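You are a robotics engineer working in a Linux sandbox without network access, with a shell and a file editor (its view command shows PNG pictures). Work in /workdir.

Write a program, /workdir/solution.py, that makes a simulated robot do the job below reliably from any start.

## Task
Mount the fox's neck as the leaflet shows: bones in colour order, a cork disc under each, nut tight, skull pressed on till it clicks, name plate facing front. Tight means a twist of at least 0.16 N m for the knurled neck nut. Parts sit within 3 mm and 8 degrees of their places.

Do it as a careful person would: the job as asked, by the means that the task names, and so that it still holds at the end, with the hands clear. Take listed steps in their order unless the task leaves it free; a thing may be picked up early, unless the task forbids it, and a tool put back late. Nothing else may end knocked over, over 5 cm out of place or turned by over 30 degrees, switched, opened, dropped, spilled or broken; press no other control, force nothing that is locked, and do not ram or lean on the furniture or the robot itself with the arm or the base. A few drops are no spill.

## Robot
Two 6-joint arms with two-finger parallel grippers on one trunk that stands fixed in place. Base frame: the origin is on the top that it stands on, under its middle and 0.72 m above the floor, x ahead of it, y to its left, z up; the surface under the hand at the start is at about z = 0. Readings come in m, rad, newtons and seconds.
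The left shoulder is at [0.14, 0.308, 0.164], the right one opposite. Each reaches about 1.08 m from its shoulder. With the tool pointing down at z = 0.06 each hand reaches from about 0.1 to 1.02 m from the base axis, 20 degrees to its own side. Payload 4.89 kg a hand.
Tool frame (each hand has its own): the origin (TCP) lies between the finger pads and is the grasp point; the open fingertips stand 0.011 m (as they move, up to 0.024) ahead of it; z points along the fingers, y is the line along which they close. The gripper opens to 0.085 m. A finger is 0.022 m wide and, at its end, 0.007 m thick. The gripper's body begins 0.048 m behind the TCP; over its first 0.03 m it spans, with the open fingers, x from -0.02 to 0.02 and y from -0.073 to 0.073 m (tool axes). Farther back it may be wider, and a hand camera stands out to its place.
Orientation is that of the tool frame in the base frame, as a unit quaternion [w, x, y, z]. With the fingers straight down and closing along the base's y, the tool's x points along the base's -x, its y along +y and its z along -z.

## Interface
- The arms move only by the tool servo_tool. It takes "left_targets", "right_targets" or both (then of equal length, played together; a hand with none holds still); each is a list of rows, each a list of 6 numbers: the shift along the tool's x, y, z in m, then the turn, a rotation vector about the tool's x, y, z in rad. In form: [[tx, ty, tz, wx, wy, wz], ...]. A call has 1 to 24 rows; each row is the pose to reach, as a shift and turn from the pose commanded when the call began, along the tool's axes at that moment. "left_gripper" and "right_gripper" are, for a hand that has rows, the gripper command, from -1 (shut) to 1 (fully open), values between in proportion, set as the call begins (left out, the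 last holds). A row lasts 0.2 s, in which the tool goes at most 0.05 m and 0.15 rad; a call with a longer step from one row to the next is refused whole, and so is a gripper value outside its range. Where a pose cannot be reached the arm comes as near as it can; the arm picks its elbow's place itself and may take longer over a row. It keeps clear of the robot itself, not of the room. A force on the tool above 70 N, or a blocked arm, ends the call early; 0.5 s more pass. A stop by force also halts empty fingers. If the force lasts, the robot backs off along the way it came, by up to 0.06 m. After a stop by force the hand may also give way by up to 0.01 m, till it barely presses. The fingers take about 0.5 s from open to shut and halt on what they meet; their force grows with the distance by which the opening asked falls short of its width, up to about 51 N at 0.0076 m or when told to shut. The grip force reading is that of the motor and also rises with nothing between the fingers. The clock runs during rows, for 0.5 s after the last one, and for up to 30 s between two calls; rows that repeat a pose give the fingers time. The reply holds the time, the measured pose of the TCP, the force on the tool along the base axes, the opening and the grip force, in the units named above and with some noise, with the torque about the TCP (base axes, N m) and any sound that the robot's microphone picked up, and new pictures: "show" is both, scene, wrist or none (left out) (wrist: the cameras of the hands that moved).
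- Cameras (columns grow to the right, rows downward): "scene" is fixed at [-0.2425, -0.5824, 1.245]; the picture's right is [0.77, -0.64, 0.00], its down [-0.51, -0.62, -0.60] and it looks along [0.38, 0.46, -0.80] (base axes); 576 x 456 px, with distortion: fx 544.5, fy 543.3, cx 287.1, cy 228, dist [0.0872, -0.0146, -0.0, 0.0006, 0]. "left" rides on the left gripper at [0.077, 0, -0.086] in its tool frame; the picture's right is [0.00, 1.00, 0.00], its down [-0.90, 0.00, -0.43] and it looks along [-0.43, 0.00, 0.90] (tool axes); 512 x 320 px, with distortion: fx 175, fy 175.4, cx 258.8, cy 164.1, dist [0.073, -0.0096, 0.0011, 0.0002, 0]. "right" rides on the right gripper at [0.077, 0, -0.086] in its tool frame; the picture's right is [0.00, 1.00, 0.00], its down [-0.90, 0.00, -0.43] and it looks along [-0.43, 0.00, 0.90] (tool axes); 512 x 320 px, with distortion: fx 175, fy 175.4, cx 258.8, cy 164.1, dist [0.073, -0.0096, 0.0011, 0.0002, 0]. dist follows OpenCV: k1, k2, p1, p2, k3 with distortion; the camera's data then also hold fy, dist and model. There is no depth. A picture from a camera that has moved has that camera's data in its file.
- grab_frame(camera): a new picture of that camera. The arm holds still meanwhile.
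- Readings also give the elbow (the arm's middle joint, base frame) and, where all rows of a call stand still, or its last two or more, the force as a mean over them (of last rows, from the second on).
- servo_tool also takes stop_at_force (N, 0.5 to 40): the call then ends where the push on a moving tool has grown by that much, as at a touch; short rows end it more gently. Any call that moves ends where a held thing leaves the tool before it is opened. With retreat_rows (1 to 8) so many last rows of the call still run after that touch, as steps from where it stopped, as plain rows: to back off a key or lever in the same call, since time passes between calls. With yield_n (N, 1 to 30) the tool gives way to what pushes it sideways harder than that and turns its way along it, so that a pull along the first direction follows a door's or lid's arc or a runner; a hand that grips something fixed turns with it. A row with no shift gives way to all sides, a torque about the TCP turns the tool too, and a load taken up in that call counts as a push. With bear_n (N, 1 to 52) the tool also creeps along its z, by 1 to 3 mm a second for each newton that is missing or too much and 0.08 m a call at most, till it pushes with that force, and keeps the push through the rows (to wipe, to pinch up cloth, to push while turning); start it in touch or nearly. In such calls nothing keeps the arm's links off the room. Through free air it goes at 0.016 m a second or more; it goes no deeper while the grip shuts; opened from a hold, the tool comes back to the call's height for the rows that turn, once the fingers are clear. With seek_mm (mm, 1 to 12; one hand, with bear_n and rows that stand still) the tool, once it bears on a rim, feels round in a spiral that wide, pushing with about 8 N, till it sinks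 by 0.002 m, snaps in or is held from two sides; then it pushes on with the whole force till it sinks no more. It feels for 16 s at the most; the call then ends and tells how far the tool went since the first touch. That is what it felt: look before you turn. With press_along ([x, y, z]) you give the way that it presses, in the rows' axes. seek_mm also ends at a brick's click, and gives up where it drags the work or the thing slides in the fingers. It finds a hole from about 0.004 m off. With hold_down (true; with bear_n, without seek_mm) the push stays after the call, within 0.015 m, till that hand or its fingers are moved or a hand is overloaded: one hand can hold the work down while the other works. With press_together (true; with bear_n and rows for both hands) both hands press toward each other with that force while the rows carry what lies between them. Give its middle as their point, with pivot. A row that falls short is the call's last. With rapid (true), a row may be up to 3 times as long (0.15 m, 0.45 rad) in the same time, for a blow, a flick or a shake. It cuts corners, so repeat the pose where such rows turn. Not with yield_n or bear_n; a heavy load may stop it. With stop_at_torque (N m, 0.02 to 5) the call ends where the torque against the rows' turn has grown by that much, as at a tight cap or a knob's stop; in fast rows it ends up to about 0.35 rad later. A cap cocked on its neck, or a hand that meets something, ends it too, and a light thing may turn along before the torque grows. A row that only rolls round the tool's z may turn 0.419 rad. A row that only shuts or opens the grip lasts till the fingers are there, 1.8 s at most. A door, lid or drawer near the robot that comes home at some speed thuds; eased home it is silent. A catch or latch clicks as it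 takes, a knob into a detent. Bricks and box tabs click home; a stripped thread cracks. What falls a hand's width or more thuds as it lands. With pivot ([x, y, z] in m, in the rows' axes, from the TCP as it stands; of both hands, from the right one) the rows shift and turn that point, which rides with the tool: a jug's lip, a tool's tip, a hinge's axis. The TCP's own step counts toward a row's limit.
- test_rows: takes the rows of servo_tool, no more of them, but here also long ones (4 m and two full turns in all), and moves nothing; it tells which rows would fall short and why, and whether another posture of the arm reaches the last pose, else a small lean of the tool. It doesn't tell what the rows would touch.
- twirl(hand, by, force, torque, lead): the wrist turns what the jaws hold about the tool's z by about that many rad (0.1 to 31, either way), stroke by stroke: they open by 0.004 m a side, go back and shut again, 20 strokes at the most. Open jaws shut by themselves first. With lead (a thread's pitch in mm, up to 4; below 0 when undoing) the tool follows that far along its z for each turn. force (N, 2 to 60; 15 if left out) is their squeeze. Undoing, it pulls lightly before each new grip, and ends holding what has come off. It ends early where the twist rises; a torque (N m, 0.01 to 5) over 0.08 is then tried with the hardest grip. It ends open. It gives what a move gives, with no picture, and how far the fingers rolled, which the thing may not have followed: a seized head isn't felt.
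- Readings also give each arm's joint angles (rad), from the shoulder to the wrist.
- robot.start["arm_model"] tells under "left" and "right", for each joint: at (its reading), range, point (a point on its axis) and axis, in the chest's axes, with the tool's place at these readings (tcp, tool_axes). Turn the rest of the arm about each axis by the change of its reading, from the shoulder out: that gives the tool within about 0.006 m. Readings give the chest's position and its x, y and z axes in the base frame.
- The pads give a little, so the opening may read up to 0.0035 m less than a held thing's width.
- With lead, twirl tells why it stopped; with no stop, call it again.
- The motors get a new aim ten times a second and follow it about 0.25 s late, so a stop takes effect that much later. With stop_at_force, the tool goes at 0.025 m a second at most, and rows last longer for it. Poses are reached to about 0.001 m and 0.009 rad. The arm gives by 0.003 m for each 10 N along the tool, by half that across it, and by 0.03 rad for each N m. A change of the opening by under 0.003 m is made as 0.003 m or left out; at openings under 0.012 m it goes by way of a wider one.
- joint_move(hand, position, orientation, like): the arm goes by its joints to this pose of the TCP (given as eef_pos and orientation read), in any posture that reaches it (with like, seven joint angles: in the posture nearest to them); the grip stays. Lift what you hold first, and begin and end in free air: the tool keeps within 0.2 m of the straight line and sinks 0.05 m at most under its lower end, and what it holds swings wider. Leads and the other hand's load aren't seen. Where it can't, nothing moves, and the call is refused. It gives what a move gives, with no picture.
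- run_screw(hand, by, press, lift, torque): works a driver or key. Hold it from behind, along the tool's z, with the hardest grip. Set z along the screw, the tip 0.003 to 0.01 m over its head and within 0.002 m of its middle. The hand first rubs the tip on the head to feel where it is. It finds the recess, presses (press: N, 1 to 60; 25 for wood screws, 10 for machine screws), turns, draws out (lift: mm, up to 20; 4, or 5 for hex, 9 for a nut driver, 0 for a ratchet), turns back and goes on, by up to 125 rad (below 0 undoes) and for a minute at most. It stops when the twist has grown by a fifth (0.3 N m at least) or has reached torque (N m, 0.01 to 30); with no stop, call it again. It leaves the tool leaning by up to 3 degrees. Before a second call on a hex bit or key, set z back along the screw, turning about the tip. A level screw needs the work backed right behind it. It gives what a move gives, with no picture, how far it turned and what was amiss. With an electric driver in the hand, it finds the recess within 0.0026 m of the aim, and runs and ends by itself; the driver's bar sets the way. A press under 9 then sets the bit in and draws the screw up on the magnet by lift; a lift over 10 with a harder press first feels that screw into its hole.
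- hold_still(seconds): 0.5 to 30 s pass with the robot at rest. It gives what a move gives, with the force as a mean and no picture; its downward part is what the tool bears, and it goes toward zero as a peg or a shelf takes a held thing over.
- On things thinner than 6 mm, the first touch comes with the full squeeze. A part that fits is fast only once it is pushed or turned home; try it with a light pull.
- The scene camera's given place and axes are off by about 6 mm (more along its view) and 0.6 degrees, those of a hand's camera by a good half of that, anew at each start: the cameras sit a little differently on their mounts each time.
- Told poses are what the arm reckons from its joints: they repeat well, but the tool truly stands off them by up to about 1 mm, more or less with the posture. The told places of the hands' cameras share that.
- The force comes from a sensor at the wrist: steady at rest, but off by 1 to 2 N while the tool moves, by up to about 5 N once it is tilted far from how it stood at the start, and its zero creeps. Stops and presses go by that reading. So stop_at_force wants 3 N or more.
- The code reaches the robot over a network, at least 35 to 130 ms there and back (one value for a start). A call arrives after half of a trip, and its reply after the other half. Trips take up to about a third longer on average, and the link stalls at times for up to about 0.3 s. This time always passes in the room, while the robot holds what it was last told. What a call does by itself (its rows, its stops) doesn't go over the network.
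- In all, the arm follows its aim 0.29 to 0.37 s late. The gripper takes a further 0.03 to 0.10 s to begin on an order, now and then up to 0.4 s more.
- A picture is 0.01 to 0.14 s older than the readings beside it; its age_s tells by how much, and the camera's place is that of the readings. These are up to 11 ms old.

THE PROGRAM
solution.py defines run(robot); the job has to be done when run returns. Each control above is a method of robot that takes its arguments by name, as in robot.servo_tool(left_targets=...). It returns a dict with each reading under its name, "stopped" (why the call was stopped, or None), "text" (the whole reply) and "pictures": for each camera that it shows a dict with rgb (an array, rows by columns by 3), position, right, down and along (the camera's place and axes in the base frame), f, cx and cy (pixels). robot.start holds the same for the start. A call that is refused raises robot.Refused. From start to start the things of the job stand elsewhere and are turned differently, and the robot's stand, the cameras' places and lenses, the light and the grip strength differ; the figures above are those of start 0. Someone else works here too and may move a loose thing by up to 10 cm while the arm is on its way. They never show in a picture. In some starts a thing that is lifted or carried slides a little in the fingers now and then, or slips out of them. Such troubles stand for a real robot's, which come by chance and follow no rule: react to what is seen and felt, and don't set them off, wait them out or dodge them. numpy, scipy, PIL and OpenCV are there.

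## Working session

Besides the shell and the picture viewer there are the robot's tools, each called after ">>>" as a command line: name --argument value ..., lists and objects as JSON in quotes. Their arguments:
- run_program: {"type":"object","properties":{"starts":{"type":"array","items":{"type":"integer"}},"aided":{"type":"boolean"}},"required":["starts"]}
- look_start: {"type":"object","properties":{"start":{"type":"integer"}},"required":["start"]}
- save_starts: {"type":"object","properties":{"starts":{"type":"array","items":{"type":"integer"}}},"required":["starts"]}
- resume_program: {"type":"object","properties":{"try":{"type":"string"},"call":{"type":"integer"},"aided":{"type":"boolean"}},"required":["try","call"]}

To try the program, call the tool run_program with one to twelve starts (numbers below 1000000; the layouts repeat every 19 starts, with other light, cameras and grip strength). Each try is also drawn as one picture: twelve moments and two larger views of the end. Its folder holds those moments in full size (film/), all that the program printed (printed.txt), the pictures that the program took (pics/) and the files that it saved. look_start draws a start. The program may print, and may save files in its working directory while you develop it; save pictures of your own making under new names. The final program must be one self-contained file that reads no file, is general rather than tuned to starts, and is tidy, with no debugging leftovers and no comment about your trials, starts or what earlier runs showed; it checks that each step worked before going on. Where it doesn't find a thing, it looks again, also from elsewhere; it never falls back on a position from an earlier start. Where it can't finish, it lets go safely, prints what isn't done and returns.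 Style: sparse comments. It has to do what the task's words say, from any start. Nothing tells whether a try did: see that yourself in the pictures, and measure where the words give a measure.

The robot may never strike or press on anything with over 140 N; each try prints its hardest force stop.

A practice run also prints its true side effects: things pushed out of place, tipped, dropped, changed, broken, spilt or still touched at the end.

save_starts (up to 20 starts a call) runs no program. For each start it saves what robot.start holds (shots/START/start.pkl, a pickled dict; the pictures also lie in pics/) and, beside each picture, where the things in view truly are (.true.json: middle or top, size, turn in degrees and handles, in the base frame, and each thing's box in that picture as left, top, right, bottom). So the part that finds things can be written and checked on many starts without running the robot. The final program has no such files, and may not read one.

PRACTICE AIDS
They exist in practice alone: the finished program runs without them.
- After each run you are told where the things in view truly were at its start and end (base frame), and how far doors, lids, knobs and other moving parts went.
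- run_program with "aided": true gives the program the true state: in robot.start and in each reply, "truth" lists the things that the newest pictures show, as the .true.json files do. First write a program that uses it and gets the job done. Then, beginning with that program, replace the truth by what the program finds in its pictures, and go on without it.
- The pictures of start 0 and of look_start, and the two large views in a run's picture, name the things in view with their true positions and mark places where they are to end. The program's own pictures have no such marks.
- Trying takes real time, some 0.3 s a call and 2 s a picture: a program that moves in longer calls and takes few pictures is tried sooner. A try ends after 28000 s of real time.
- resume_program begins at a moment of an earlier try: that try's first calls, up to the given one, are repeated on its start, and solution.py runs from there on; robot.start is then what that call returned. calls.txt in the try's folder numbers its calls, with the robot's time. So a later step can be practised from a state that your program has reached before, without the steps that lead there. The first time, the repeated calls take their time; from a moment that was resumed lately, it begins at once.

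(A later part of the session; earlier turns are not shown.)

>>> run_program --starts '[55,56,57,58,59,60,61,62,63,64,65,66]'

```text
start 55: the program ran to its end; ended at 1200 s after 514 calls; force stops 0; side effects: none; picture: runs/039_start55/film.png
truly, at the start (base frame, m): slate plinth middle [0.29, 0.11, 0.126], turned -90.0 degrees; wooden collar middle [0.406, 0.292, 0.018], turned -78.0 degrees; cork disc middle [0.22, 0.275, 0.02], turned -90.0 degrees; purple neck bone middle [0.367, -0.401, 0.018], turned -90.0 degrees; cork disc middle [0.22, 0.335, 0.02], turned -90.0 degrees; blue neck bone middle [0.291, -0.308, 0.018], turned -90.0 degrees; cork disc middle [0.22, 0.395, 0.02], turned -90.0 degrees; teal neck bone middle [0.443, -0.305, 0.018], turned -90.0 degrees; cork disc middle [0.28, 0.275, 0.02], turned -90.0 degrees; green neck bone middle [0.215, -0.303, 0.018], turned -90.0 degrees; cork disc middle [0.28, 0.335, 0.02], turned -90.0 degrees; yellow neck bone middle [0.356, -0.313, 0.018], turned -57.0 degrees; cork disc middle [0.28, 0.395, 0.02], turned -90.0 degrees; orange neck bone middle [0.215, -0.389, 0.018], turned -90.0 degrees; cork disc middle [0.34, 0.275, 0.02], turned -90.0 degrees; red neck bone middle [0.215, -0.206, 0.018], turned -90.0 degrees
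truly, at the end (base frame, m): slate plinth middle [0.29, 0.11, 0.126], turned -90.0 degrees; wooden collar middle [0.301, 0.08, 0.042], turned -71.0 degrees; purple neck bone middle [0.3, 0.057, 0.063], turned -90.0 degrees; blue neck bone middle [0.3, 0.062, 0.084], turned -90.0 degrees; teal neck bone middle [0.301, 0.064, 0.105], turned -90.0 degrees; green neck bone middle [0.3, 0.066, 0.126], turned -89.0 degrees; yellow neck bone middle [0.3, 0.068, 0.147], turned -91.0 degrees; orange neck bone middle [0.3, 0.068, 0.167], turned -90.0 degrees; red neck bone middle [0.3, 0.063, 0.188], turned -90.0 degrees; pink neck bone middle [0.3, 0.072, 0.209], turned -90.0 degrees; fox name plate middle [0.246, 0.11, 0.039], turned -90.0 degrees; knurled neck nut middle [0.3, 0.08, 0.226], turned 111.0 degrees; vixen skull middle [0.3, 0.127, 0.255], turned -90.0 degrees; blue duster middle [0.594, -0.447, 0.02], its own corners [[0.572, -0.443, 0.001], [0.545, -0.52, 0.005], [0.686, -0.473, 0.001], [0.594, -0.355, 0.005]], 26% lying open
Done.

start 56: the program ran to its end; ended at 1176 s after 498 calls; force stops 0; side effects: none; picture: runs/039_start56/film.png
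truly, at the start (base frame, m): slate plinth middle [0.29, 0.11, 0.126], turned -90.0 degrees; wooden collar middle [0.406, 0.305, 0.018], turned -145.0 degrees; cork disc middle [0.22, 0.275, 0.02], turned -90.0 degrees; purple neck bone middle [0.367, -0.401, 0.018], turned -90.0 degrees; cork disc middle [0.22, 0.335, 0.02], turned -90.0 degrees; blue neck bone middle [0.291, -0.308, 0.018], turned -90.0 degrees; cork disc middle [0.22, 0.395, 0.02], turned -90.0 degrees; teal neck bone middle [0.443, -0.305, 0.018], turned -90.0 degrees; cork disc middle [0.28, 0.275, 0.02], turned -90.0 degrees; green neck bone middle [0.215, -0.303, 0.018], turned -90.0 degrees; cork disc middle [0.28, 0.335, 0.02], turned -90.0 degrees; yellow neck bone middle [0.367, -0.302, 0.018], turned -90.0 degrees; cork disc middle [0.28, 0.395, 0.02], turned -90.0 degrees; orange neck bone middle [0.215, -0.389, 0.018], turned -90.0 degrees; cork disc middle [0.34, 0.275, 0.02], turned -90.0 degrees; red neck bone middle [0.222, -0.18, 0.018], turned -164.0 degrees
truly, at the end (base frame, m): slate plinth middle [0.29, 0.109, 0.126], turned -90.0 degrees; wooden collar middle [0.3, 0.079, 0.042], turned -160.0 degrees; purple neck bone middle [0.3, 0.057, 0.063], turned -90.0 degrees; blue neck bone middle [0.3, 0.061, 0.084], turned -90.0 degrees; teal neck bone middle [0.301, 0.064, 0.105], turned -90.0 degrees; green neck bone middle [0.301, 0.066, 0.126], turned -89.0 degrees; yellow neck bone middle [0.3, 0.067, 0.147], turned -90.0 degrees; orange neck bone middle [0.301, 0.068, 0.167], turned -90.0 degrees; red neck bone middle [0.301, 0.064, 0.188], turned -90.0 degrees; pink neck bone middle [0.3, 0.072, 0.209], turned -90.0 degrees; fox name plate middle [0.246, 0.11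, 0.039], turned -90.0 degrees; knurled neck nut middle [0.3, 0.079, 0.226], turned 66.0 degrees; vixen skull middle [0.3, 0.127, 0.255], turned -89.0 degrees; blue duster middle [0.594, -0.447, 0.02], its own corners [[0.572, -0.443, 0.001], [0.545, -0.52, 0.005], [0.686, -0.473, 0.001], [0.594, -0.355, 0.005]], 26% lying open
Done.

start 57: the program ran to its end; ended at 1328 s after 564 calls; force stops 0; side effects: none; picture: runs/039_start57/film.png
truly, at the start (base frame, m): slate plinth middle [0.29, 0.11, 0.126], turned -90.0 degrees; wooden collar middle [0.363, 0.394, 0.018], turned -58.0 degrees; cork disc middle [0.22, 0.275, 0.02], turned -90.0 degrees; purple neck bone middle [0.367, -0.401, 0.018], turned -90.0 degrees; cork disc middle [0.22, 0.335, 0.02], turned -90.0 degrees; blue neck bone middle [0.291, -0.308, 0.018], turned -90.0 degrees; cork disc middle [0.22, 0.395, 0.02], turned -90.0 degrees; teal neck bone middle [0.443, -0.305, 0.018], turned -90.0 degrees; cork disc middle [0.28, 0.275, 0.02], turned -90.0 degrees; green neck bone middle [0.215, -0.303, 0.018], turned -90.0 degrees; cork disc middle [0.28, 0.335, 0.02], turned -90.0 degrees; yellow neck bone middle [0.367, -0.302, 0.018], turned -90.0 degrees; cork disc middle [0.28, 0.395, 0.02], turned -90.0 degrees; cork disc middle [0.34, 0.275, 0.02], turned -90.0 degrees; red neck bone middle [0.215, -0.206, 0.018], turned -90.0 degrees; cork disc middle [0.34, 0.335, 0.02], turned -90.0 degrees
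truly, at the end (base frame, m): slate plinth middle [0.29, 0.11, 0.126], turned -90.0 degrees; wooden collar middle [0.301, 0.079, 0.042], turned -35.0 degrees; purple neck bone middle [0.3, 0.057, 0.063], turned -90.0 degrees; blue neck bone middle [0.3, 0.062, 0.084], turned -90.0 degrees; teal neck bone middle [0.3, 0.064, 0.105], turned -90.0 degrees; green neck bone middle [0.3, 0.067, 0.126], turned -90.0 degrees; yellow neck bone middle [0.301, 0.067, 0.147], turned -90.0 degrees; orange neck bone middle [0.3, 0.068, 0.167], turned -90.0 degrees; red neck bone middle [0.3, 0.064, 0.188], turned -90.0 degrees; pink neck bone middle [0.3, 0.072, 0.209], turned -91.0 degrees; fox name plate middle [0.246, 0.109, 0.039], turned -90.0 degrees; knurled neck nut middle [0.3, 0.08, 0.226], turned -140.0 degrees; vixen skull middle [0.301, 0.127, 0.255], turned -91.0 degrees; blue duster middle [0.594, -0.447, 0.02], its own corners [[0.572, -0.443, 0.001], [0.545, -0.52, 0.005], [0.686, -0.473, 0.001], [0.594, -0.355, 0.005]], 26% lying open
nut: it slipped out of the fingers
Done.

start 58: the program ran to its end; ended at 2128 s after 920 calls; force stops 0; side effects: none; picture: runs/039_start58/film.png
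truly, at the start (base frame, m): slate plinth middle [0.29, 0.11, 0.126], turned -90.0 degrees; wooden collar middle [0.454, 0.299, 0.018], turned -108.0 degrees; cork disc middle [0.22, 0.275, 0.02], turned -90.0 degrees; purple neck bone middle [0.367, -0.401, 0.018], turned -90.0 degrees; cork disc middle [0.22, 0.335, 0.02], turned -90.0 degrees; blue neck bone middle [0.291, -0.308, 0.018], turned -90.0 degrees; cork disc middle [0.22, 0.395, 0.02], turned -90.0 degrees; teal neck bone middle [0.443, -0.305, 0.018], turned -90.0 degrees; cork disc middle [0.28, 0.275, 0.02], turned -90.0 degrees; green neck bone middle [0.215, -0.303, 0.018], turned -90.0 degrees; cork disc middle [0.28, 0.335, 0.02], turned -90.0 degrees; yellow neck bone middle [0.367, -0.302, 0.018], turned -90.0 degrees; cork disc middle [0.28, 0.395, 0.02], turned -90.0 degrees; orange neck bone middle [0.215, -0.389, 0.018], turned -90.0 degrees; cork disc middle [0.34, 0.275, 0.02], turned -90.0 degrees; red neck bone middle [0.215, -0.206, 0.018], turned -90.0 degrees
truly, at the end (base frame, m): slate plinth middle [0.29, 0.11, 0.126], turned -90.0 degrees; wooden collar middle [0.3, 0.079, 0.042], turned -122.0 degrees; purple neck bone middle [0.3, 0.057, 0.063], turned -90.0 degrees; blue neck bone middle [0.301, 0.062, 0.084], turned -90.0 degrees; teal neck bone middle [0.3, 0.065, 0.105], turned -90.0 degrees; green neck bone middle [0.3, 0.066, 0.126], turned -89.0 degrees; yellow neck bone middle [0.3, 0.068, 0.147], turned -90.0 degrees; orange neck bone middle [0.3, 0.069, 0.167], turned -90.0 degrees; red neck bone middle [0.301, 0.064, 0.188], turned -89.0 degrees; pink neck bone middle [0.3, 0.072, 0.209], turned -91.0 degrees; fox name plate middle [0.246, 0.11, 0.039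], turned -90.0 degrees; vixen skull middle [0.3, 0.127, 0.255], turned -90.0 degrees; blue duster middle [0.594, -0.447, 0.02], its own corners [[0.572, -0.443, 0.001], [0.545, -0.52, 0.005], [0.686, -0.473, 0.001], [0.594, -0.355, 0.005]], 26% lying open; fox neck leaflet middle [0.599, 0.264, 0.133], turned -91.0 degrees
nut: it slipped out of the fingers
nut: it slipped out of the fingers
nut: the fingers met something on the way to the nut
Done.

start 59: the program ran to its end; ended at 1234 s after 511 calls; force stops 0; side effects: none; picture: runs/039_start59/film.png
truly, at the start (base frame, m): slate plinth middle [0.29, 0.11, 0.126], turned -90.0 degrees; wooden collar middle [0.433, 0.396, 0.018], turned -109.0 degrees; cork disc middle [0.22, 0.275, 0.02], turned -90.0 degrees; purple neck bone middle [0.358, -0.38, 0.018], turned -102.0 degrees; cork disc middle [0.22, 0.335, 0.02], turned -90.0 degrees; blue neck bone middle [0.291, -0.308, 0.018], turned -90.0 degrees; cork disc middle [0.22, 0.395, 0.02], turned -90.0 degrees; teal neck bone middle [0.443, -0.305, 0.018], turned -90.0 degrees; cork disc middle [0.28, 0.275, 0.02], turned -90.0 degrees; green neck bone middle [0.215, -0.303, 0.018], turned -90.0 degrees; cork disc middle [0.28, 0.335, 0.02], turned -90.0 degrees; yellow neck bone middle [0.367, -0.302, 0.018], turned -90.0 degrees; cork disc middle [0.28, 0.395, 0.02], turned -90.0 degrees; orange neck bone middle [0.215, -0.389, 0.018], turned -90.0 degrees; cork disc middle [0.34, 0.275, 0.02], turned -90.0 degrees; red neck bone middle [0.215, -0.206, 0.018], turned -90.0 degrees
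truly, at the end (base frame, m): slate plinth middle [0.29, 0.11, 0.126], turned -90.0 degrees; wooden collar middle [0.301, 0.079, 0.042], turned -120.0 degrees; purple neck bone middle [0.301, 0.057, 0.063], turned -90.0 degrees; blue neck bone middle [0.301, 0.061, 0.084], turned -90.0 degrees; teal neck bone middle [0.301, 0.064, 0.105], turned -90.0 degrees; green neck bone middle [0.301, 0.067, 0.126], turned -90.0 degrees; yellow neck bone middle [0.3, 0.067, 0.147], turned -90.0 degrees; orange neck bone middle [0.301, 0.069, 0.167], turned -90.0 degrees; red neck bone middle [0.301, 0.064, 0.188], turned -90.0 degrees; pink neck bone middle [0.3, 0.071, 0.209], turned -90.0 degrees; fox name plate middle [0.246, 0.109, 0.039], turned -89.0 degrees; knurled neck nut middle [0.3, 0.08, 0.226], turned 174.0 degrees; vixen skull middle [0.3, 0.127, 0.255], turned -90.0 degrees; blue duster middle [0.594, -0.447, 0.02], its own corners [[0.572, -0.443, 0.001], [0.545, -0.52, 0.005], [0.686, -0.473, 0.001], [0.594, -0.355, 0.005]], 26% lying open
Done.

start 60: the program ran to its end; ended at 1169 s after 486 calls; force stops 0; side effects: none; picture: runs/039_start60/film.png
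truly, at the start (base frame, m): slate plinth middle [0.29, 0.11, 0.126], turned -90.0 degrees; wooden collar middle [0.399, 0.375, 0.018], turned 3.0 degrees; cork disc middle [0.22, 0.275, 0.02], turned -90.0 degrees; purple neck bone middle [0.367, -0.401, 0.018], turned -90.0 degrees; cork disc middle [0.22, 0.335, 0.02], turned -90.0 degrees; blue neck bone middle [0.291, -0.308, 0.018], turned -90.0 degrees; cork disc middle [0.22, 0.395, 0.02], turned -90.0 degrees; teal neck bone middle [0.443, -0.305, 0.018], turned -90.0 degrees; cork disc middle [0.28, 0.275, 0.02], turned -90.0 degrees; green neck bone middle [0.215, -0.303, 0.018], turned -90.0 degrees; cork disc middle [0.28, 0.335, 0.02], turned -90.0 degrees; yellow neck bone middle [0.38, -0.296, 0.018], turned 76.0 degrees; cork disc middle [0.28, 0.395, 0.02], turned -90.0 degrees; orange neck bone middle [0.215, -0.389, 0.018], turned -90.0 degrees; cork disc middle [0.34, 0.275, 0.02], turned -90.0 degrees; red neck bone middle [0.215, -0.206, 0.018], turned -90.0 degrees
truly, at the end (base frame, m): slate plinth middle [0.29, 0.11, 0.126], turned -90.0 degrees; wooden collar middle [0.3, 0.08, 0.042], turned 12.0 degrees; purple neck bone middle [0.299, 0.057, 0.063], turned -90.0 degrees; cork disc middle [0.3, 0.079, 0.178], turned -40.0 degrees; blue neck bone middle [0.3, 0.061, 0.084], turned -90.0 degrees; teal neck bone middle [0.3, 0.064, 0.105], turned -90.0 degrees; green neck bone middle [0.3, 0.067, 0.126], turned -90.0 degrees; yellow neck bone middle [0.3, 0.068, 0.147], turned -90.0 degrees; orange neck bone middle [0.3, 0.068, 0.167], turned -90.0 degrees; red neck bone middle [0.3, 0.064, 0.188], turned -90.0 degrees; pink neck bone middle [0.3, 0.072, 0.209], turned -91.0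 degrees; fox name plate middle [0.246, 0.11, 0.039], turned -90.0 degrees; knurled neck nut middle [0.3, 0.08, 0.226], turned -40.0 degrees; vixen skull middle [0.301, 0.127, 0.255], turned -91.0 degrees; blue duster middle [0.594, -0.447, 0.02], its own corners [[0.572, -0.443, 0.001], [0.545, -0.52, 0.005], [0.686, -0.473, 0.001], [0.594, -0.355, 0.005]], 26% lying open
Done.

start 61: the program ran to its end; ended at 1494 s after 633 calls; force stops 0; side effects: none; picture: runs/039_start61/film.png
truly, at the start (base frame, m): slate plinth middle [0.29, 0.11, 0.126], turned -90.0 degrees; wooden collar middle [0.366, 0.412, 0.018], turned -31.0 degrees; cork disc middle [0.22, 0.275, 0.02], turned -90.0 degrees; purple neck bone middle [0.395, -0.391, 0.018], turned 12.0 degrees; cork disc middle [0.22, 0.335, 0.02], turned -90.0 degrees; blue neck bone middle [0.291, -0.308, 0.018], turned -90.0 degrees; cork disc middle [0.22, 0.395, 0.02], turned -90.0 degrees; teal neck bone middle [0.443, -0.305, 0.018], turned -90.0 degrees; cork disc middle [0.28, 0.275, 0.02], turned -90.0 degrees; green neck bone middle [0.215, -0.303, 0.018], turned -90.0 degrees; cork disc middle [0.28, 0.335, 0.02], turned -90.0 degrees; yellow neck bone middle [0.365, -0.279, 0.018], turned 14.0 degrees; cork disc middle [0.28, 0.395, 0.02], turned -90.0 degrees; orange neck bone middle [0.215, -0.389, 0.018], turned -90.0 degrees; cork disc middle [0.34, 0.275, 0.02], turned -90.0 degrees; red neck bone middle [0.215, -0.206, 0.018], turned -90.0 degrees
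truly, at the end (base frame, m): slate plinth middle [0.29, 0.11, 0.126], turned -90.0 degrees; wooden collar middle [0.3, 0.08, 0.042], turned -15.0 degrees; purple neck bone middle [0.3, 0.057, 0.063], turned -90.0 degrees; blue neck bone middle [0.301, 0.062, 0.084], turned -90.0 degrees; teal neck bone middle [0.3, 0.065, 0.105], turned -90.0 degrees; green neck bone middle [0.3, 0.067, 0.126], turned -90.0 degrees; yellow neck bone middle [0.3, 0.068, 0.147], turned -90.0 degrees; orange neck bone middle [0.3, 0.069, 0.167], turned -90.0 degrees; red neck bone middle [0.301, 0.064, 0.188], turned -90.0 degrees; pink neck bone middle [0.3, 0.072, 0.209], turned -90.0 degrees; fox name plate middle [0.247, 0.11, 0.039], turned -90.0 degrees; knurled neck nut middle [0.3, 0.08, 0.226], turned 100.0 degrees; vixen skull middle [0.3, 0.127, 0.255], turned -90.0 degrees; blue duster middle [0.594, -0.447, 0.02], its own corners [[0.572, -0.443, 0.001], [0.545, -0.52, 0.005], [0.686, -0.473, 0.001], [0.594, -0.355, 0.005]], 26% lying open; fox neck leaflet middle [0.6, 0.263, 0.133], turned -89.0 degrees
purple bone: it slipped out of the fingers
skull: it slipped out of the fingers
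Done.

start 62: the program ran to its end; ended at 1154 s after 504 calls; force stops 0; side effects: none; picture: runs/039_start62/film.png
truly, at the start (base frame, m): slate plinth middle [0.29, 0.11, 0.126], turned -90.0 degrees; wooden collar middle [0.43, 0.299, 0.018], turned -73.0 degrees; cork disc middle [0.22, 0.275, 0.02], turned -90.0 degrees; purple neck bone middle [0.371, -0.417, 0.018], turned -76.0 degrees; cork disc middle [0.22, 0.335, 0.02], turned -90.0 degrees; blue neck bone middle [0.291, -0.308, 0.018], turned -90.0 degrees; cork disc middle [0.22, 0.395, 0.02], turned -90.0 degrees; teal neck bone middle [0.443, -0.305, 0.018], turned -90.0 degrees; cork disc middle [0.28, 0.275, 0.02], turned -90.0 degrees; cork disc middle [0.28, 0.335, 0.02], turned -90.0 degrees; yellow neck bone middle [0.385, -0.305, 0.018], turned 86.0 degrees; cork disc middle [0.28, 0.395, 0.02], turned -90.0 degrees; cork disc middle [0.34, 0.275, 0.02], turned -90.0 degrees; cork disc middle [0.34, 0.335, 0.02], turned -90.0 degrees; pink neck bone middle [0.291, -0.386, 0.018], turned -90.0 degrees; fox name plate middle [0.192, 0.11, 0.029], turned -90.0 degrees
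truly, at the end (base frame, m): slate plinth middle [0.29, 0.11, 0.126], turned -90.0 degrees; wooden collar middle [0.3, 0.08, 0.042], turned -89.0 degrees; cork disc middle [0.3, 0.079, 0.199], turned -40.0 degrees; purple neck bone middle [0.3, 0.057, 0.063], turned -90.0 degrees; cork disc middle [0.3, 0.079, 0.178], turned -55.0 degrees; blue neck bone middle [0.301, 0.061, 0.084], turned -90.0 degrees; cork disc middle [0.3, 0.079, 0.157], turned -39.0 degrees; teal neck bone middle [0.301, 0.065, 0.105], turned -90.0 degrees; cork disc middle [0.301, 0.08, 0.136], turned -54.0 degrees; green neck bone middle [0.3, 0.066, 0.126], turned -90.0 degrees; cork disc middle [0.301, 0.08, 0.115], turned -40.0 degrees; yellow neck bone middle [0.3, 0.068, 0.147], turned -90.0 degrees; cork disc middle [0.3, 0.079, 0.095], turned -41.0 degrees; orange neck bone middle [0.3, 0.069, 0.167], turned -90.0 degrees; cork disc middle [0.3, 0.081, 0.074], turned -42.0 degrees; red neck bone middle [0.3, 0.064, 0.188], turned -90.0 degrees
Done.

start 63: the program ran to its end; ended at 1197 s after 527 calls; force stops 0; side effects: none; picture: runs/039_start63/film.png
truly, at the start (base frame, m): slate plinth middle [0.29, 0.11, 0.126], turned -90.0 degrees; wooden collar middle [0.415, 0.084, 0.018], turned 4.0 degrees; cork disc middle [0.22, 0.275, 0.02], turned -90.0 degrees; purple neck bone middle [0.367, -0.401, 0.018], turned -90.0 degrees; cork disc middle [0.22, 0.335, 0.02], turned -90.0 degrees; blue neck bone middle [0.31, -0.293, 0.018], turned -93.0 degrees; cork disc middle [0.22, 0.395, 0.02], turned -90.0 degrees; teal neck bone middle [0.443, -0.305, 0.018], turned -90.0 degrees; cork disc middle [0.28, 0.275, 0.02], turned -90.0 degrees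; green neck bone middle [0.215, -0.303, 0.018], turned -90.0 degrees; cork disc middle [0.28, 0.335, 0.02], turned -90.0 degrees; yellow neck bone middle [0.367, -0.302, 0.018], turned -90.0 degrees; cork disc middle [0.28, 0.395, 0.02], turned -90.0 degrees; orange neck bone middle [0.215, -0.389, 0.018], turned -90.0 degrees; cork disc middle [0.34, 0.275, 0.02], turned -90.0 degrees; red neck bone middle [0.215, -0.206, 0.018], turned -90.0 degrees
truly, at the end (base frame, m): slate plinth middle [0.29, 0.11, 0.126], turned -90.0 degrees; wooden collar middle [0.3, 0.08, 0.042], turned 117.0 degrees; purple neck bone middle [0.301, 0.057, 0.063], turned -90.0 degrees; blue neck bone middle [0.301, 0.061, 0.084], turned -90.0 degrees; teal neck bone middle [0.301, 0.064, 0.105], turned -90.0 degrees; green neck bone middle [0.3, 0.066, 0.126], turned -90.0 degrees; yellow neck bone middle [0.3, 0.067, 0.147], turned -90.0 degrees; orange neck bone middle [0.301, 0.068, 0.167], turned -90.0 degrees; red neck bone middle [0.3, 0.064, 0.188], turned -90.0 degrees; pink neck bone middle [0.301, 0.072, 0.209], turned -90.0 degrees; fox name plate middle [0.246, 0.11, 0.039], turned -90.0 degrees; knurled neck nut middle [0.3, 0.08, 0.226], turned -84.0 degrees; vixen skull middle [0.3, 0.127, 0.255], turned -90.0 degrees; blue duster middle [0.594, -0.447, 0.02], its own corners [[0.572, -0.443, 0.001], [0.545, -0.52, 0.005], [0.686, -0.473, 0.001], [0.594, -0.355, 0.005]], 26% lying open
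Done.

start 64: the program ran to its end; ended at 1237 s after 534 calls; force stops 0; side effects: none; picture: runs/039_start64/film.png
truly, at the start (base frame, m): slate plinth middle [0.29, 0.11, 0.126], turned -90.0 degrees; wooden collar middle [0.393, 0.328, 0.018], turned 103.0 degrees; purple neck bone middle [0.367, -0.401, 0.018], turned -90.0 degrees; cork disc middle [0.22, 0.335, 0.02], turned -90.0 degrees; blue neck bone middle [0.291, -0.308, 0.018], turned -90.0 degrees; cork disc middle [0.22, 0.395, 0.02], turned -90.0 degrees; teal neck bone middle [0.443, -0.305, 0.018], turned -90.0 degrees; cork disc middle [0.28, 0.275, 0.02], turned -90.0 degrees; green neck bone middle [0.215, -0.303, 0.018], turned -90.0 degrees; cork disc middle [0.28, 0.335, 0.02], turned -90.0 degrees; yellow neck bone middle [0.367, -0.302, 0.018], turned -90.0 degrees; cork disc middle [0.28, 0.395, 0.02], turned -90.0 degrees; orange neck bone middle [0.215, -0.389, 0.018], turned -90.0 degrees; cork disc middle [0.34, 0.275, 0.02], turned -90.0 degrees; red neck bone middle [0.215, -0.206, 0.018], turned -90.0 degrees; cork disc middle [0.34, 0.335, 0.02], turned -90.0 degrees
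truly, at the end (base frame, m): slate plinth middle [0.29, 0.11, 0.126], turned -90.0 degrees; cork disc middle [0.3, 0.08, 0.199], turned -41.0 degrees; cork disc middle [0.3, 0.08, 0.178], turned -41.0 degrees; cork disc middle [0.299, 0.08, 0.157], turned -54.0 degrees; teal neck bone middle [0.3, 0.065, 0.105], turned -89.0 degrees; cork disc middle [0.301, 0.079, 0.136], turned -40.0 degrees; green neck bone middle [0.3, 0.067, 0.126], turned -90.0 degrees; yellow neck bone middle [0.3, 0.068, 0.147], turned -89.0 degrees; orange neck bone middle [0.3, 0.069, 0.167], turned -89.0 degrees; red neck bone middle [0.3, 0.064, 0.188], turned -89.0 degrees; pink neck bone middle [0.3, 0.072, 0.209], turned -90.0 degrees; fox name plate middle [0.246, 0.11, 0.039], turned -90.0 degrees; knurled neck nut middle [0.3, 0.08, 0.226], turned -83.0 degrees; vixen skull middle [0.3, 0.127, 0.255], turned -90.0 degrees; blue duster middle [0.594, -0.447, 0.02], its own corners [[0.572, -0.443, 0.001], [0.545, -0.52, 0.005], [0.686, -0.473, 0.001], [0.594, -0.355, 0.005]], 26% lying open; fox neck leaflet middle [0.598, 0.275, 0.133], turned -90.0 degrees
Done.

start 65: the program ran to its end; ended at 1579 s after 670 calls; force stops 0; side effects: none; picture: runs/039_start65/film.png
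truly, at the start (base frame, m): slate plinth middle [0.29, 0.11, 0.126], turned -90.0 degrees; wooden collar middle [0.425, 0.326, 0.018], turned 5.0 degrees; cork disc middle [0.22, 0.275, 0.02], turned -90.0 degrees; purple neck bone middle [0.367, -0.401, 0.018], turned -90.0 degrees; cork disc middle [0.22, 0.335, 0.02], turned -90.0 degrees; blue neck bone middle [0.291, -0.308, 0.018], turned -90.0 degrees; cork disc middle [0.22, 0.395, 0.02], turned -90.0 degrees; teal neck bone middle [0.443, -0.305, 0.018], turned -90.0 degrees; cork disc middle [0.28, 0.275, 0.02], turned -90.0 degrees; green neck bone middle [0.215, -0.303, 0.018], turned -90.0 degrees; cork disc middle [0.28, 0.335, 0.02], turned -90.0 degrees; yellow neck bone middle [0.376, -0.292, 0.018], turned 135.0 degrees; cork disc middle [0.28, 0.395, 0.02], turned -90.0 degrees; orange neck bone middle [0.215, -0.389, 0.018], turned -90.0 degrees; cork disc middle [0.34, 0.275, 0.02], turned -90.0 degrees; red neck bone middle [0.215, -0.206, 0.018], turned -90.0 degrees
truly, at the end (base frame, m): slate plinth middle [0.29, 0.11, 0.126], turned -90.0 degrees; teal neck bone middle [0.3, 0.064, 0.105], turned -89.0 degrees; green neck bone middle [0.3, 0.066, 0.126], turned -90.0 degrees; yellow neck bone middle [0.3, 0.067, 0.147], turned -90.0 degrees; orange neck bone middle [0.3, 0.068, 0.167], turned -90.0 degrees; red neck bone middle [0.3, 0.064, 0.188], turned -90.0 degrees; pink neck bone middle [0.3, 0.072, 0.209], turned -90.0 degrees; fox name plate middle [0.246, 0.109, 0.039], turned -90.0 degrees; knurled neck nut middle [0.3, 0.08, 0.226], turned -120.0 degrees; vixen skull middle [0.3, 0.127, 0.255], turned -90.0 degrees; blue duster middle [0.594, -0.447, 0.02], its own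 corners [[0.572, -0.443, 0.001], [0.545, -0.52, 0.005], [0.686, -0.473, 0.001], [0.594, -0.355, 0.005]], 26% lying open
nut: it slipped out of the fingers
skull: it slipped out of the fingers
Done.

start 66: the program ran to its end; ended at 1409 s after 573 calls; force stops 0; side effects: none; picture: runs/039_start66/film.png
truly, at the start (base frame, m): slate plinth middle [0.29, 0.11, 0.126], turned -90.0 degrees; wooden collar middle [0.395, 0.298, 0.018], turned -26.0 degrees; cork disc middle [0.22, 0.275, 0.02], turned -90.0 degrees; purple neck bone middle [0.367, -0.401, 0.018], turned -90.0 degrees; cork disc middle [0.22, 0.335, 0.02], turned -90.0 degrees; blue neck bone middle [0.291, -0.308, 0.018], turned -90.0 degrees; teal neck bone middle [0.443, -0.305, 0.018], turned -90.0 degrees; cork disc middle [0.28, 0.275, 0.02], turned -90.0 degrees; green neck bone middle [0.215, -0.303, 0.018], turned -90.0 degrees; cork disc middle [0.28, 0.335, 0.02], turned -90.0 degrees; yellow neck bone middle [0.367, -0.302, 0.018], turned -90.0 degrees; cork disc middle [0.28, 0.395, 0.02], turned -90.0 degrees; orange neck bone middle [0.215, -0.389, 0.018], turned -90.0 degrees; cork disc middle [0.34, 0.275, 0.02], turned -90.0 degrees; red neck bone middle [0.215, -0.206, 0.018], turned -90.0 degrees; cork disc middle [0.34, 0.335, 0.02], turned -90.0 degrees
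truly, at the end (base frame, m): slate plinth middle [0.29, 0.109, 0.126], turned -90.0 degrees; wooden collar middle [0.3, 0.08, 0.042], turned -16.0 degrees; purple neck bone middle [0.3, 0.057, 0.063], turned -90.0 degrees; blue neck bone middle [0.3, 0.061, 0.084], turned -89.0 degrees; teal neck bone middle [0.3, 0.064, 0.105], turned -90.0 degrees; green neck bone middle [0.3, 0.067, 0.126], turned -89.0 degrees; yellow neck bone middle [0.3, 0.068, 0.147], turned -90.0 degrees; orange neck bone middle [0.3, 0.068, 0.167], turned -90.0 degrees; red neck bone middle [0.3, 0.064, 0.188], turned -90.0 degrees; pink neck bone middle [0.3, 0.072, 0.209], turned -90.0 degrees; fox name plate middle [0.246, 0.11, 0.039], turned -90.0 degrees; knurled neck nut middle [0.3, 0.079, 0.226], turned 30.0 degrees; vixen skull middle [0.3, 0.127, 0.255], turned -89.0 degrees; blue duster middle [0.594, -0.447, 0.02], its own corners [[0.572, -0.443, 0.001], [0.545, -0.52, 0.005], [0.686, -0.473, 0.001], [0.594, -0.355, 0.005]], 26% lying open
Done.
```

View /workdir/runs/039_start58/film.png

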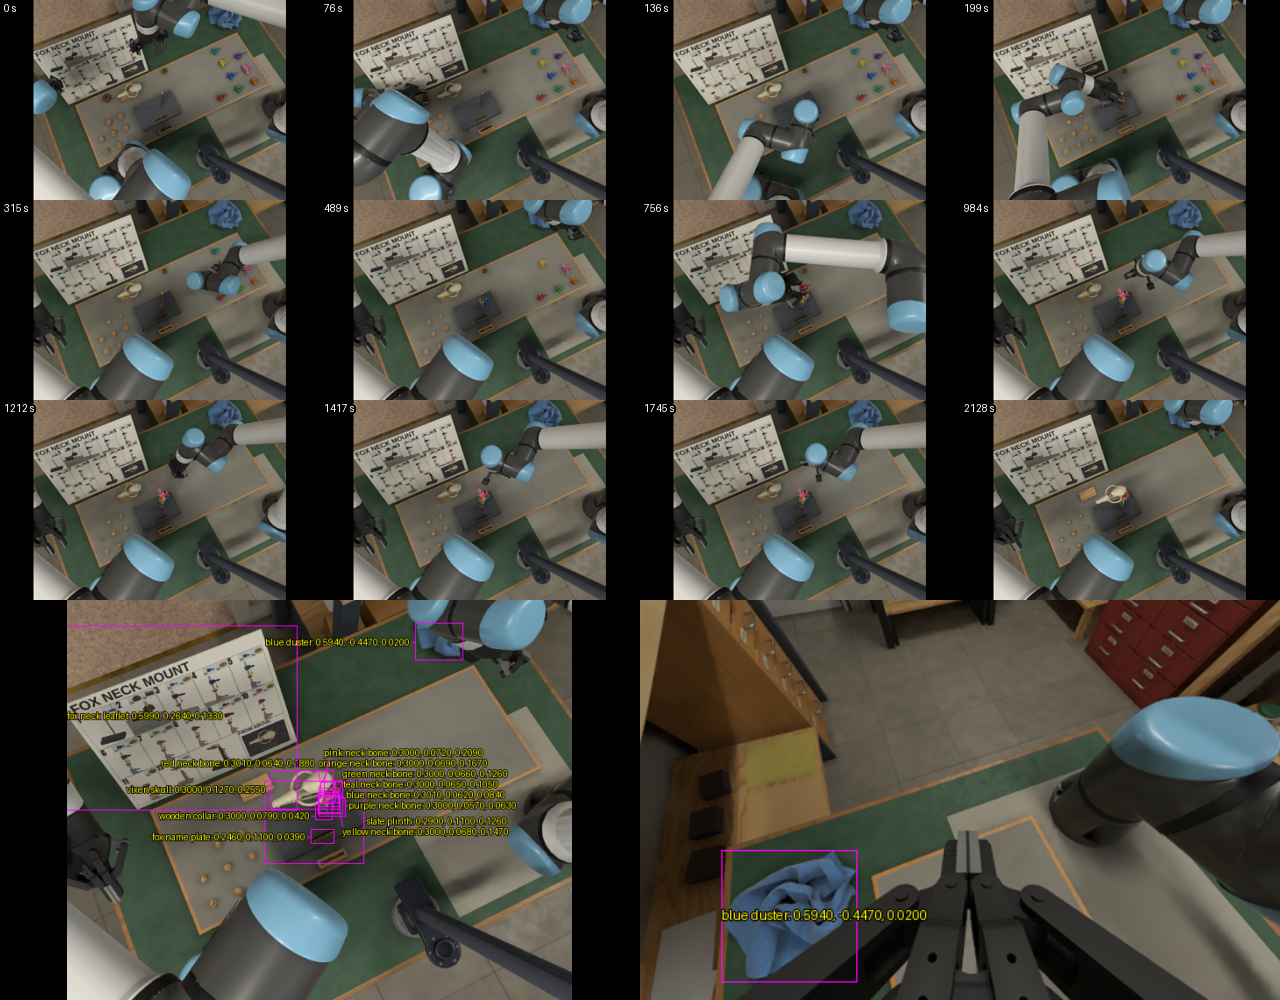

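```bash
cd /workdir && ls runs/039_start58 runs/039_start58/film | head -40; wc -l runs/039_start58/calls.txt; tail -n 30 runs/039_start58/calls.txt | cut -c1-260; grep -n "twirl" runs/039_start58/calls.txt | cut -c1-300 | head -30
```

```text
runs/039_start58:
calls.txt
film
film.png
pics
printed.txt
solution.py

runs/039_start58/film:
00_0s.png
01_76s.png
02_136s.png
03_199s.png
04_315s.png
05_489s.png
06_756s.png
07_984s.png
08_1212s.png
09_1417s.png
10_1745s.png
11_2128s.png
920 runs/039_start58/calls.txt
891 2072.2 s servo_tool
892 2073.3 s servo_tool
893 2076.5 s servo_tool
894 2077.6 s servo_tool
895 2078.9 s servo_tool
896 2080.0 s servo_tool
897 2081.1 s servo_tool
898 2082.2 s servo_tool
899 2083.2 s servo_tool
900 2084.3 s servo_tool
901 2090.3 s servo_tool
902 2092.6 s servo_tool
903 2094.1 s servo_tool
904 2096.0 s servo_tool
905 2097.9 s servo_tool
906 2100.0 s servo_tool
907 2102.5 s servo_tool
908 2103.6 s servo_tool
909 2104.6 s servo_tool
910 2105.7 s servo_tool
911 2106.8 s servo_tool
912 2107.9 s servo_tool
913 2109.0 s servo_tool
914 2110.1 s servo_tool
915 2111.1 s servo_tool
916 2112.8 s servo_tool
917 2114.9 s servo_tool
918 2119.5 s servo_tool
919 2125.5 s servo_tool
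920 2127.6 s servo_tool
849:849 1899.4 s twirl
852:852 1952.0 s twirl
855:855 2013.5 s twirl
```

```bash
cd /workdir && ls runs/039_start58/pics | grep png | wc -l; ls runs/039_start58/pics | grep png | tail -n 40 | tr '\n' ' '; cat pic.py | head -40; sed -n 400,860p runs/039_start58/calls.txt | awk '{printf "%s:%s:%s ", $1,$2,substr($4,1,2)}' | fold -w 220 | head -60
```

```text
180
767_right.png 769_right.png 771_right.png 773_right.png 776_right.png 791_right.png 793_right.png 795_right.png 797_right.png 799_right.png 802_right.png 816_right.png 818_right.png 820_right.png 823_right.png 825_right.png 828_right.png 842_right.png 844_right.png 846_right.png 848_right.png 850_right.png 854_right.png 864_right.png 866_right.png 868_right.png 870_right.png 872_right.png 882_right.png 884_right.png 886_right.png 888_right.png 890_right.png 893_right.png 900_right.png 909_right.png 940_left.png 942_left.png 944_left.png 953_left.png from t27 import *
def strip(run,ns,p=None,half=45,sc=1.55):
    V=[vs(run,n) for n in ns]; p=spot(V) if p is None else np.array(p)
    return [zoom(v.rgb,v.project(p),half,sc*45/half,(),f'{run[-3:]} {n}',1.5) for v,n in zip(V,ns)]
400:816.6:gr 401:818.0:se 402:820.0:se 403:821.9:se 404:824.0:se 405:826.3:se 406:830.7:se 407:830.8:gr 408:832.5:se 409:833.6:se 410:834.7:se 411:835.8:se 412:838.9:se 413:842.4:se 414:844.5:se 415:846.3:se 416:848.0:se
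 417:848.1:gr 418:853.1:se 419:853.1:gr 420:854.5:se 421:856.6:se 422:858.4:se 423:859.8:se 424:862.1:se 425:864.3:se 426:868.4:se 427:873.0:se 428:875.1:se 429:875.1:gr 430:879.6:se 431:879.7:gr 432:883.3:se 433:883.3:g
r 434:886.7:se 435:886.8:gr 436:892.5:se 437:893.9:se 438:894.0:gr 439:899.4:se 440:903.2:se 441:905.5:se 442:905.6:gr 443:909.0:se 444:909.0:gr 445:912.4:se 446:912.5:gr 447:915.9:se 448:915.9:gr 449:919.3:se 450:919.4:
gr 451:925.8:se 452:928.1:se 453:933.8:se 454:933.9:gr 455:935.2:se 456:937.3:se 457:939.2:se 458:941.3:se 459:943.5:se 460:948.6:se 461:950.0:se 462:953.1:se 463:955.0:se 464:956.4:se 465:958.3:se 466:962.5:se 467:964.8
:se 468:969.4:se 469:973.3:se 470:973.3:gr 471:976.7:se 472:976.8:gr 473:982.4:se 474:984.1:se 475:984.2:gr 476:987.5:se 477:987.6:gr 478:991.0:se 479:991.0:gr 480:996.7:se 481:1001.4:se 482:1005.3:se 483:1006.8:se 484:1
006.8:gr 485:1008.2:se 486:1010.2:se 487:1011.9:se 488:1013.4:se 489:1015.9:se 490:1020.2:se 491:1024.5:se 492:1027.6:se 493:1029.5:se 494:1031.0:se 495:1032.9:se 496:1037.5:se 497:1041.4:se 498:1043.1:se 499:1043.2:gr 5
00:1046.5:se 501:1046.6:gr 502:1052.2:se 503:1053.9:se 504:1054.0:gr 505:1057.4:se 506:1057.4:gr 507:1060.8:se 508:1060.9:gr 509:1066.6:se 510:1072.2:se 511:1072.4:gr 512:1073.7:se 513:1075.8:se 514:1077.5:se 515:1079.0:
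se 516:1081.2:se 517:1085.4:se 518:1088.5:se 519:1090.8:se 520:1092.2:se 521:1094.0:se 522:1098.4:se 523:1102.1:se 524:1103.8:se 525:1103.9:gr 526:1107.2:se 527:1107.3:gr 528:1113.0:se 529:1114.6:se 530:1114.7:gr 531:111
8.1:se 532:1118.2:gr 533:1121.6:se 534:1121.7:gr 535:1127.6:se 536:1133.5:se 537:1133.5:gr 538:1134.9:se 539:1137.0:se 540:1138.8:se 541:1141.0:se 542:1143.2:se 543:1147.4:se 544:1150.5:se 545:1152.7:se 546:1154.6:se 547
:1156.1:se 548:1160.7:se 549:1164.4:se 550:1166.0:se 551:1166.1:gr 552:1169.5:se 553:1169.5:gr 554:1175.2:se 555:1176.9:se 556:1177.0:gr 557:1180.3:se 558:1180.4:gr 559:1183.8:se 560:1183.8:gr 561:1189.9:se 562:1195.8:se
 563:1195.8:gr 564:1197.2:se 565:1199.2:se 566:1200.9:se 567:1202.4:se 568:1204.7:se 569:1208.9:se 570:1212.0:se 571:1214.2:se 572:1215.7:se 573:1217.2:se 574:1221.7:se 575:1225.3:se 576:1227.0:se 577:1227.1:gr 578:1230.
5:se 579:1230.5:gr 580:1236.2:se 581:1237.8:se 582:1238.0:gr 583:1241.4:se 584:1241.5:gr 585:1244.8:se 586:1244.9:gr 587:1250.8:se 588:1256.7:se 589:1256.8:gr 590:1258.1:se 591:1260.2:se 592:1262.1:se 593:1264.2:se 594:1
266.5:se 595:1270.7:se 596:1273.8:se 597:1275.9:se 598:1277.4:se 599:1278.8:se 600:1283.3:se 601:1286.9:se 602:1288.6:se 603:1288.7:gr 604:1292.1:se 605:1292.2:gr 606:1297.8:se 607:1299.5:se 608:1299.5:gr 609:1302.9:se 6
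10:1303.1:gr 611:1306.4:se 612:1306.5:gr 613:1312.3:se 614:1318.3:se 615:1320.0:se 616:1320.1:gr 617:1321.5:se 618:1323.5:se 619:1325.2:se 620:1326.2:se 621:1328.5:se 622:1333.5:se 623:1337.4:se 624:1341.7:se 625:1344.7:
se 626:1346.8:se 627:1348.3:se 628:1350.2:se 629:1352.9:se 630:1352.9:gr 631:1356.3:se 632:1356.4:gr 633:1362.0:se 634:1363.7:se 635:1363.8:gr 636:1367.2:se 637:1367.2:gr 638:1370.6:se 639:1370.7:gr 640:1376.5:se 641:138
2.2:se 642:1382.3:gr 643:1383.7:se 644:1385.8:se 645:1387.4:se 646:1389.1:se 647:1391.4:se 648:1395.6:se 649:1398.7:se 650:1400.8:se 651:1402.4:se 652:1404.1:se 653:1408.5:se 654:1412.2:se 655:1413.9:se 656:1414.0:gr 657
:1417.3:se 658:1417.4:gr 659:1420.8:se 660:1420.8:gr 661:1424.2:se 662:1424.3:gr 663:1427.7:se 664:1427.8:gr 665:1433.8:se 666:1439.7:se 667:1439.7:gr 668:1441.1:se 669:1443.2:se 670:1445.0:se 671:1446.5:se 672:1448.8:se
 673:1452.7:se 674:1457.1:se 675:1460.8:se 676:1462.5:se 677:1462.5:gr 678:1465.9:se 679:1466.0:gr 680:1469.4:se 681:1469.4:gr 682:1472.8:se 683:1472.9:gr 684:1476.3:se 685:1476.3:gr 686:1481.6:se 687:1486.4:se 688:1490.
3:se 689:1492.0:se 690:1492.1:gr 691:1493.4:se 692:1495.5:se 693:1497.4:se 694:1499.5:se 695:1501.8:se 696:1506.0:se 697:1509.6:se 698:1511.1:se 699:1514.2:se 700:1516.1:se 701:1517.6:se 702:1519.3:se 703:1523.8:se 704:1
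527.6:se 705:1529.5:se 706:1529.6:gr 707:1533.0:se 708:1533.0:gr 709:1536.5:se 710:1536.6:gr 711:1540.0:se 712:1540.0:gr 713:1543.4:se 714:1543.5:gr 715:1549.7:se 716:1555.7:se 717:1555.8:gr 718:1557.1:se 719:1559.2:se 7
20:1560.8:se 721:1562.5:se 722:1564.8:se 723:1569.0:se 724:1572.1:se 725:1574.1:se 726:1575.6:se 727:1577.5:se 728:1581.9:se 729:1585.6:se 730:1587.3:se 731:1587.4:gr 732:1590.8:se 733:1590.8:gr 734:1594.2:se 735:1594.3:
gr 736:1597.7:se 737:1597.8:gr 738:1601.2:se 739:1601.2:gr 740:1607.3:se 741:1613.3:se 742:1613.3:gr 743:1614.7:se 744:1616.8:se 745:1618.5:se 746:1620.6:se 747:1622.8:se 748:1627.0:se 749:1630.1:se 750:1632.3:se 751:163
3.8:se 752:1635.7:se 753:1640.3:se 754:1644.2:se 755:1645.5:se 756:1645.6:gr 757:1649.0:se 758:1649.1:gr 759:1652.5:se 760:1652.5:gr 761:1655.9:se 762:1656.0:gr 763:1659.4:se 764:1659.4:gr 765:1665.5:se 766:1671.2:se 767
:1671.3:gr 768:1672.6:se 769:1674.7:se 770:1676.6:se 771:1678.1:se 772:1680.3:se 773:1684.5:se 774:1687.6:se 775:1689.9:se 776:1691.4:se 777:1693.3:se 778:1697.7:se 779:1701.4:se 780:1703.1:se 781:1703.2:gr 782:1706.5:se
 783:1706.6:gr 784:1710.0:se 785:1710.0:gr 786:1713.4:se 787:1713.5:gr 788:1716.9:se 789:1717.0:gr 790:1723.0:se 791:1729.2:se 792:1730.6:se 793:1730.7:gr 794:1732.1:se 795:1734.2:se 796:1735.4:se 797:1737.1:se 798:1741.
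7:se 799:1745.3:se 800:1749.0:se 801:1750.5:se 802:1750.6:gr 803:1753.9:se 804:1754.0:gr 805:1757.4:se 806:1757.5:gr 807:1760.8:se 808:1760.9:gr 809:1764.3:se 810:1764.3:gr 811:1770.3:se 812:1777.7:se 813:1782.7:se 814:1
784.2:se 815:1786.9:se 816:1788.4:se 817:1789.9:se 818:1794.5:se 819:1796.1:se 820:1796.2:gr 821:1799.6:se 822:1799.6:gr 823:1803.0:se 824:1803.1:gr 825:1806.5:se 826:1806.5:gr 827:1809.9:se 828:1810.0:gr 829:1817.5:se 8
30:1819.4:se 831:1819.4:gr 832:1820.8:se 833:1822.9:se 834:1824.7:se 835:1826.6:se 836:1828.9:se 837:1832.4:se 838:1832.5:gr 839:1834.2:se 840:1835.3:se 841:1836.4:se 842:1837.5:se 843:1841.5:se 844:1843.0:se 845:1844.8:
se 846:1844.9:gr 847:1846.5:se 848:1849.2:se 849:1899.4:tw 850:1900.7:se 851:1901.8:se 852:1952.0:tw 853:1953.3:se 854:1954.4:se 855:2013.5:tw 856:2014.8:se 857:2016.3:se 858:2017.4:se 859:2018.5:se 860:2019.5:se 
```

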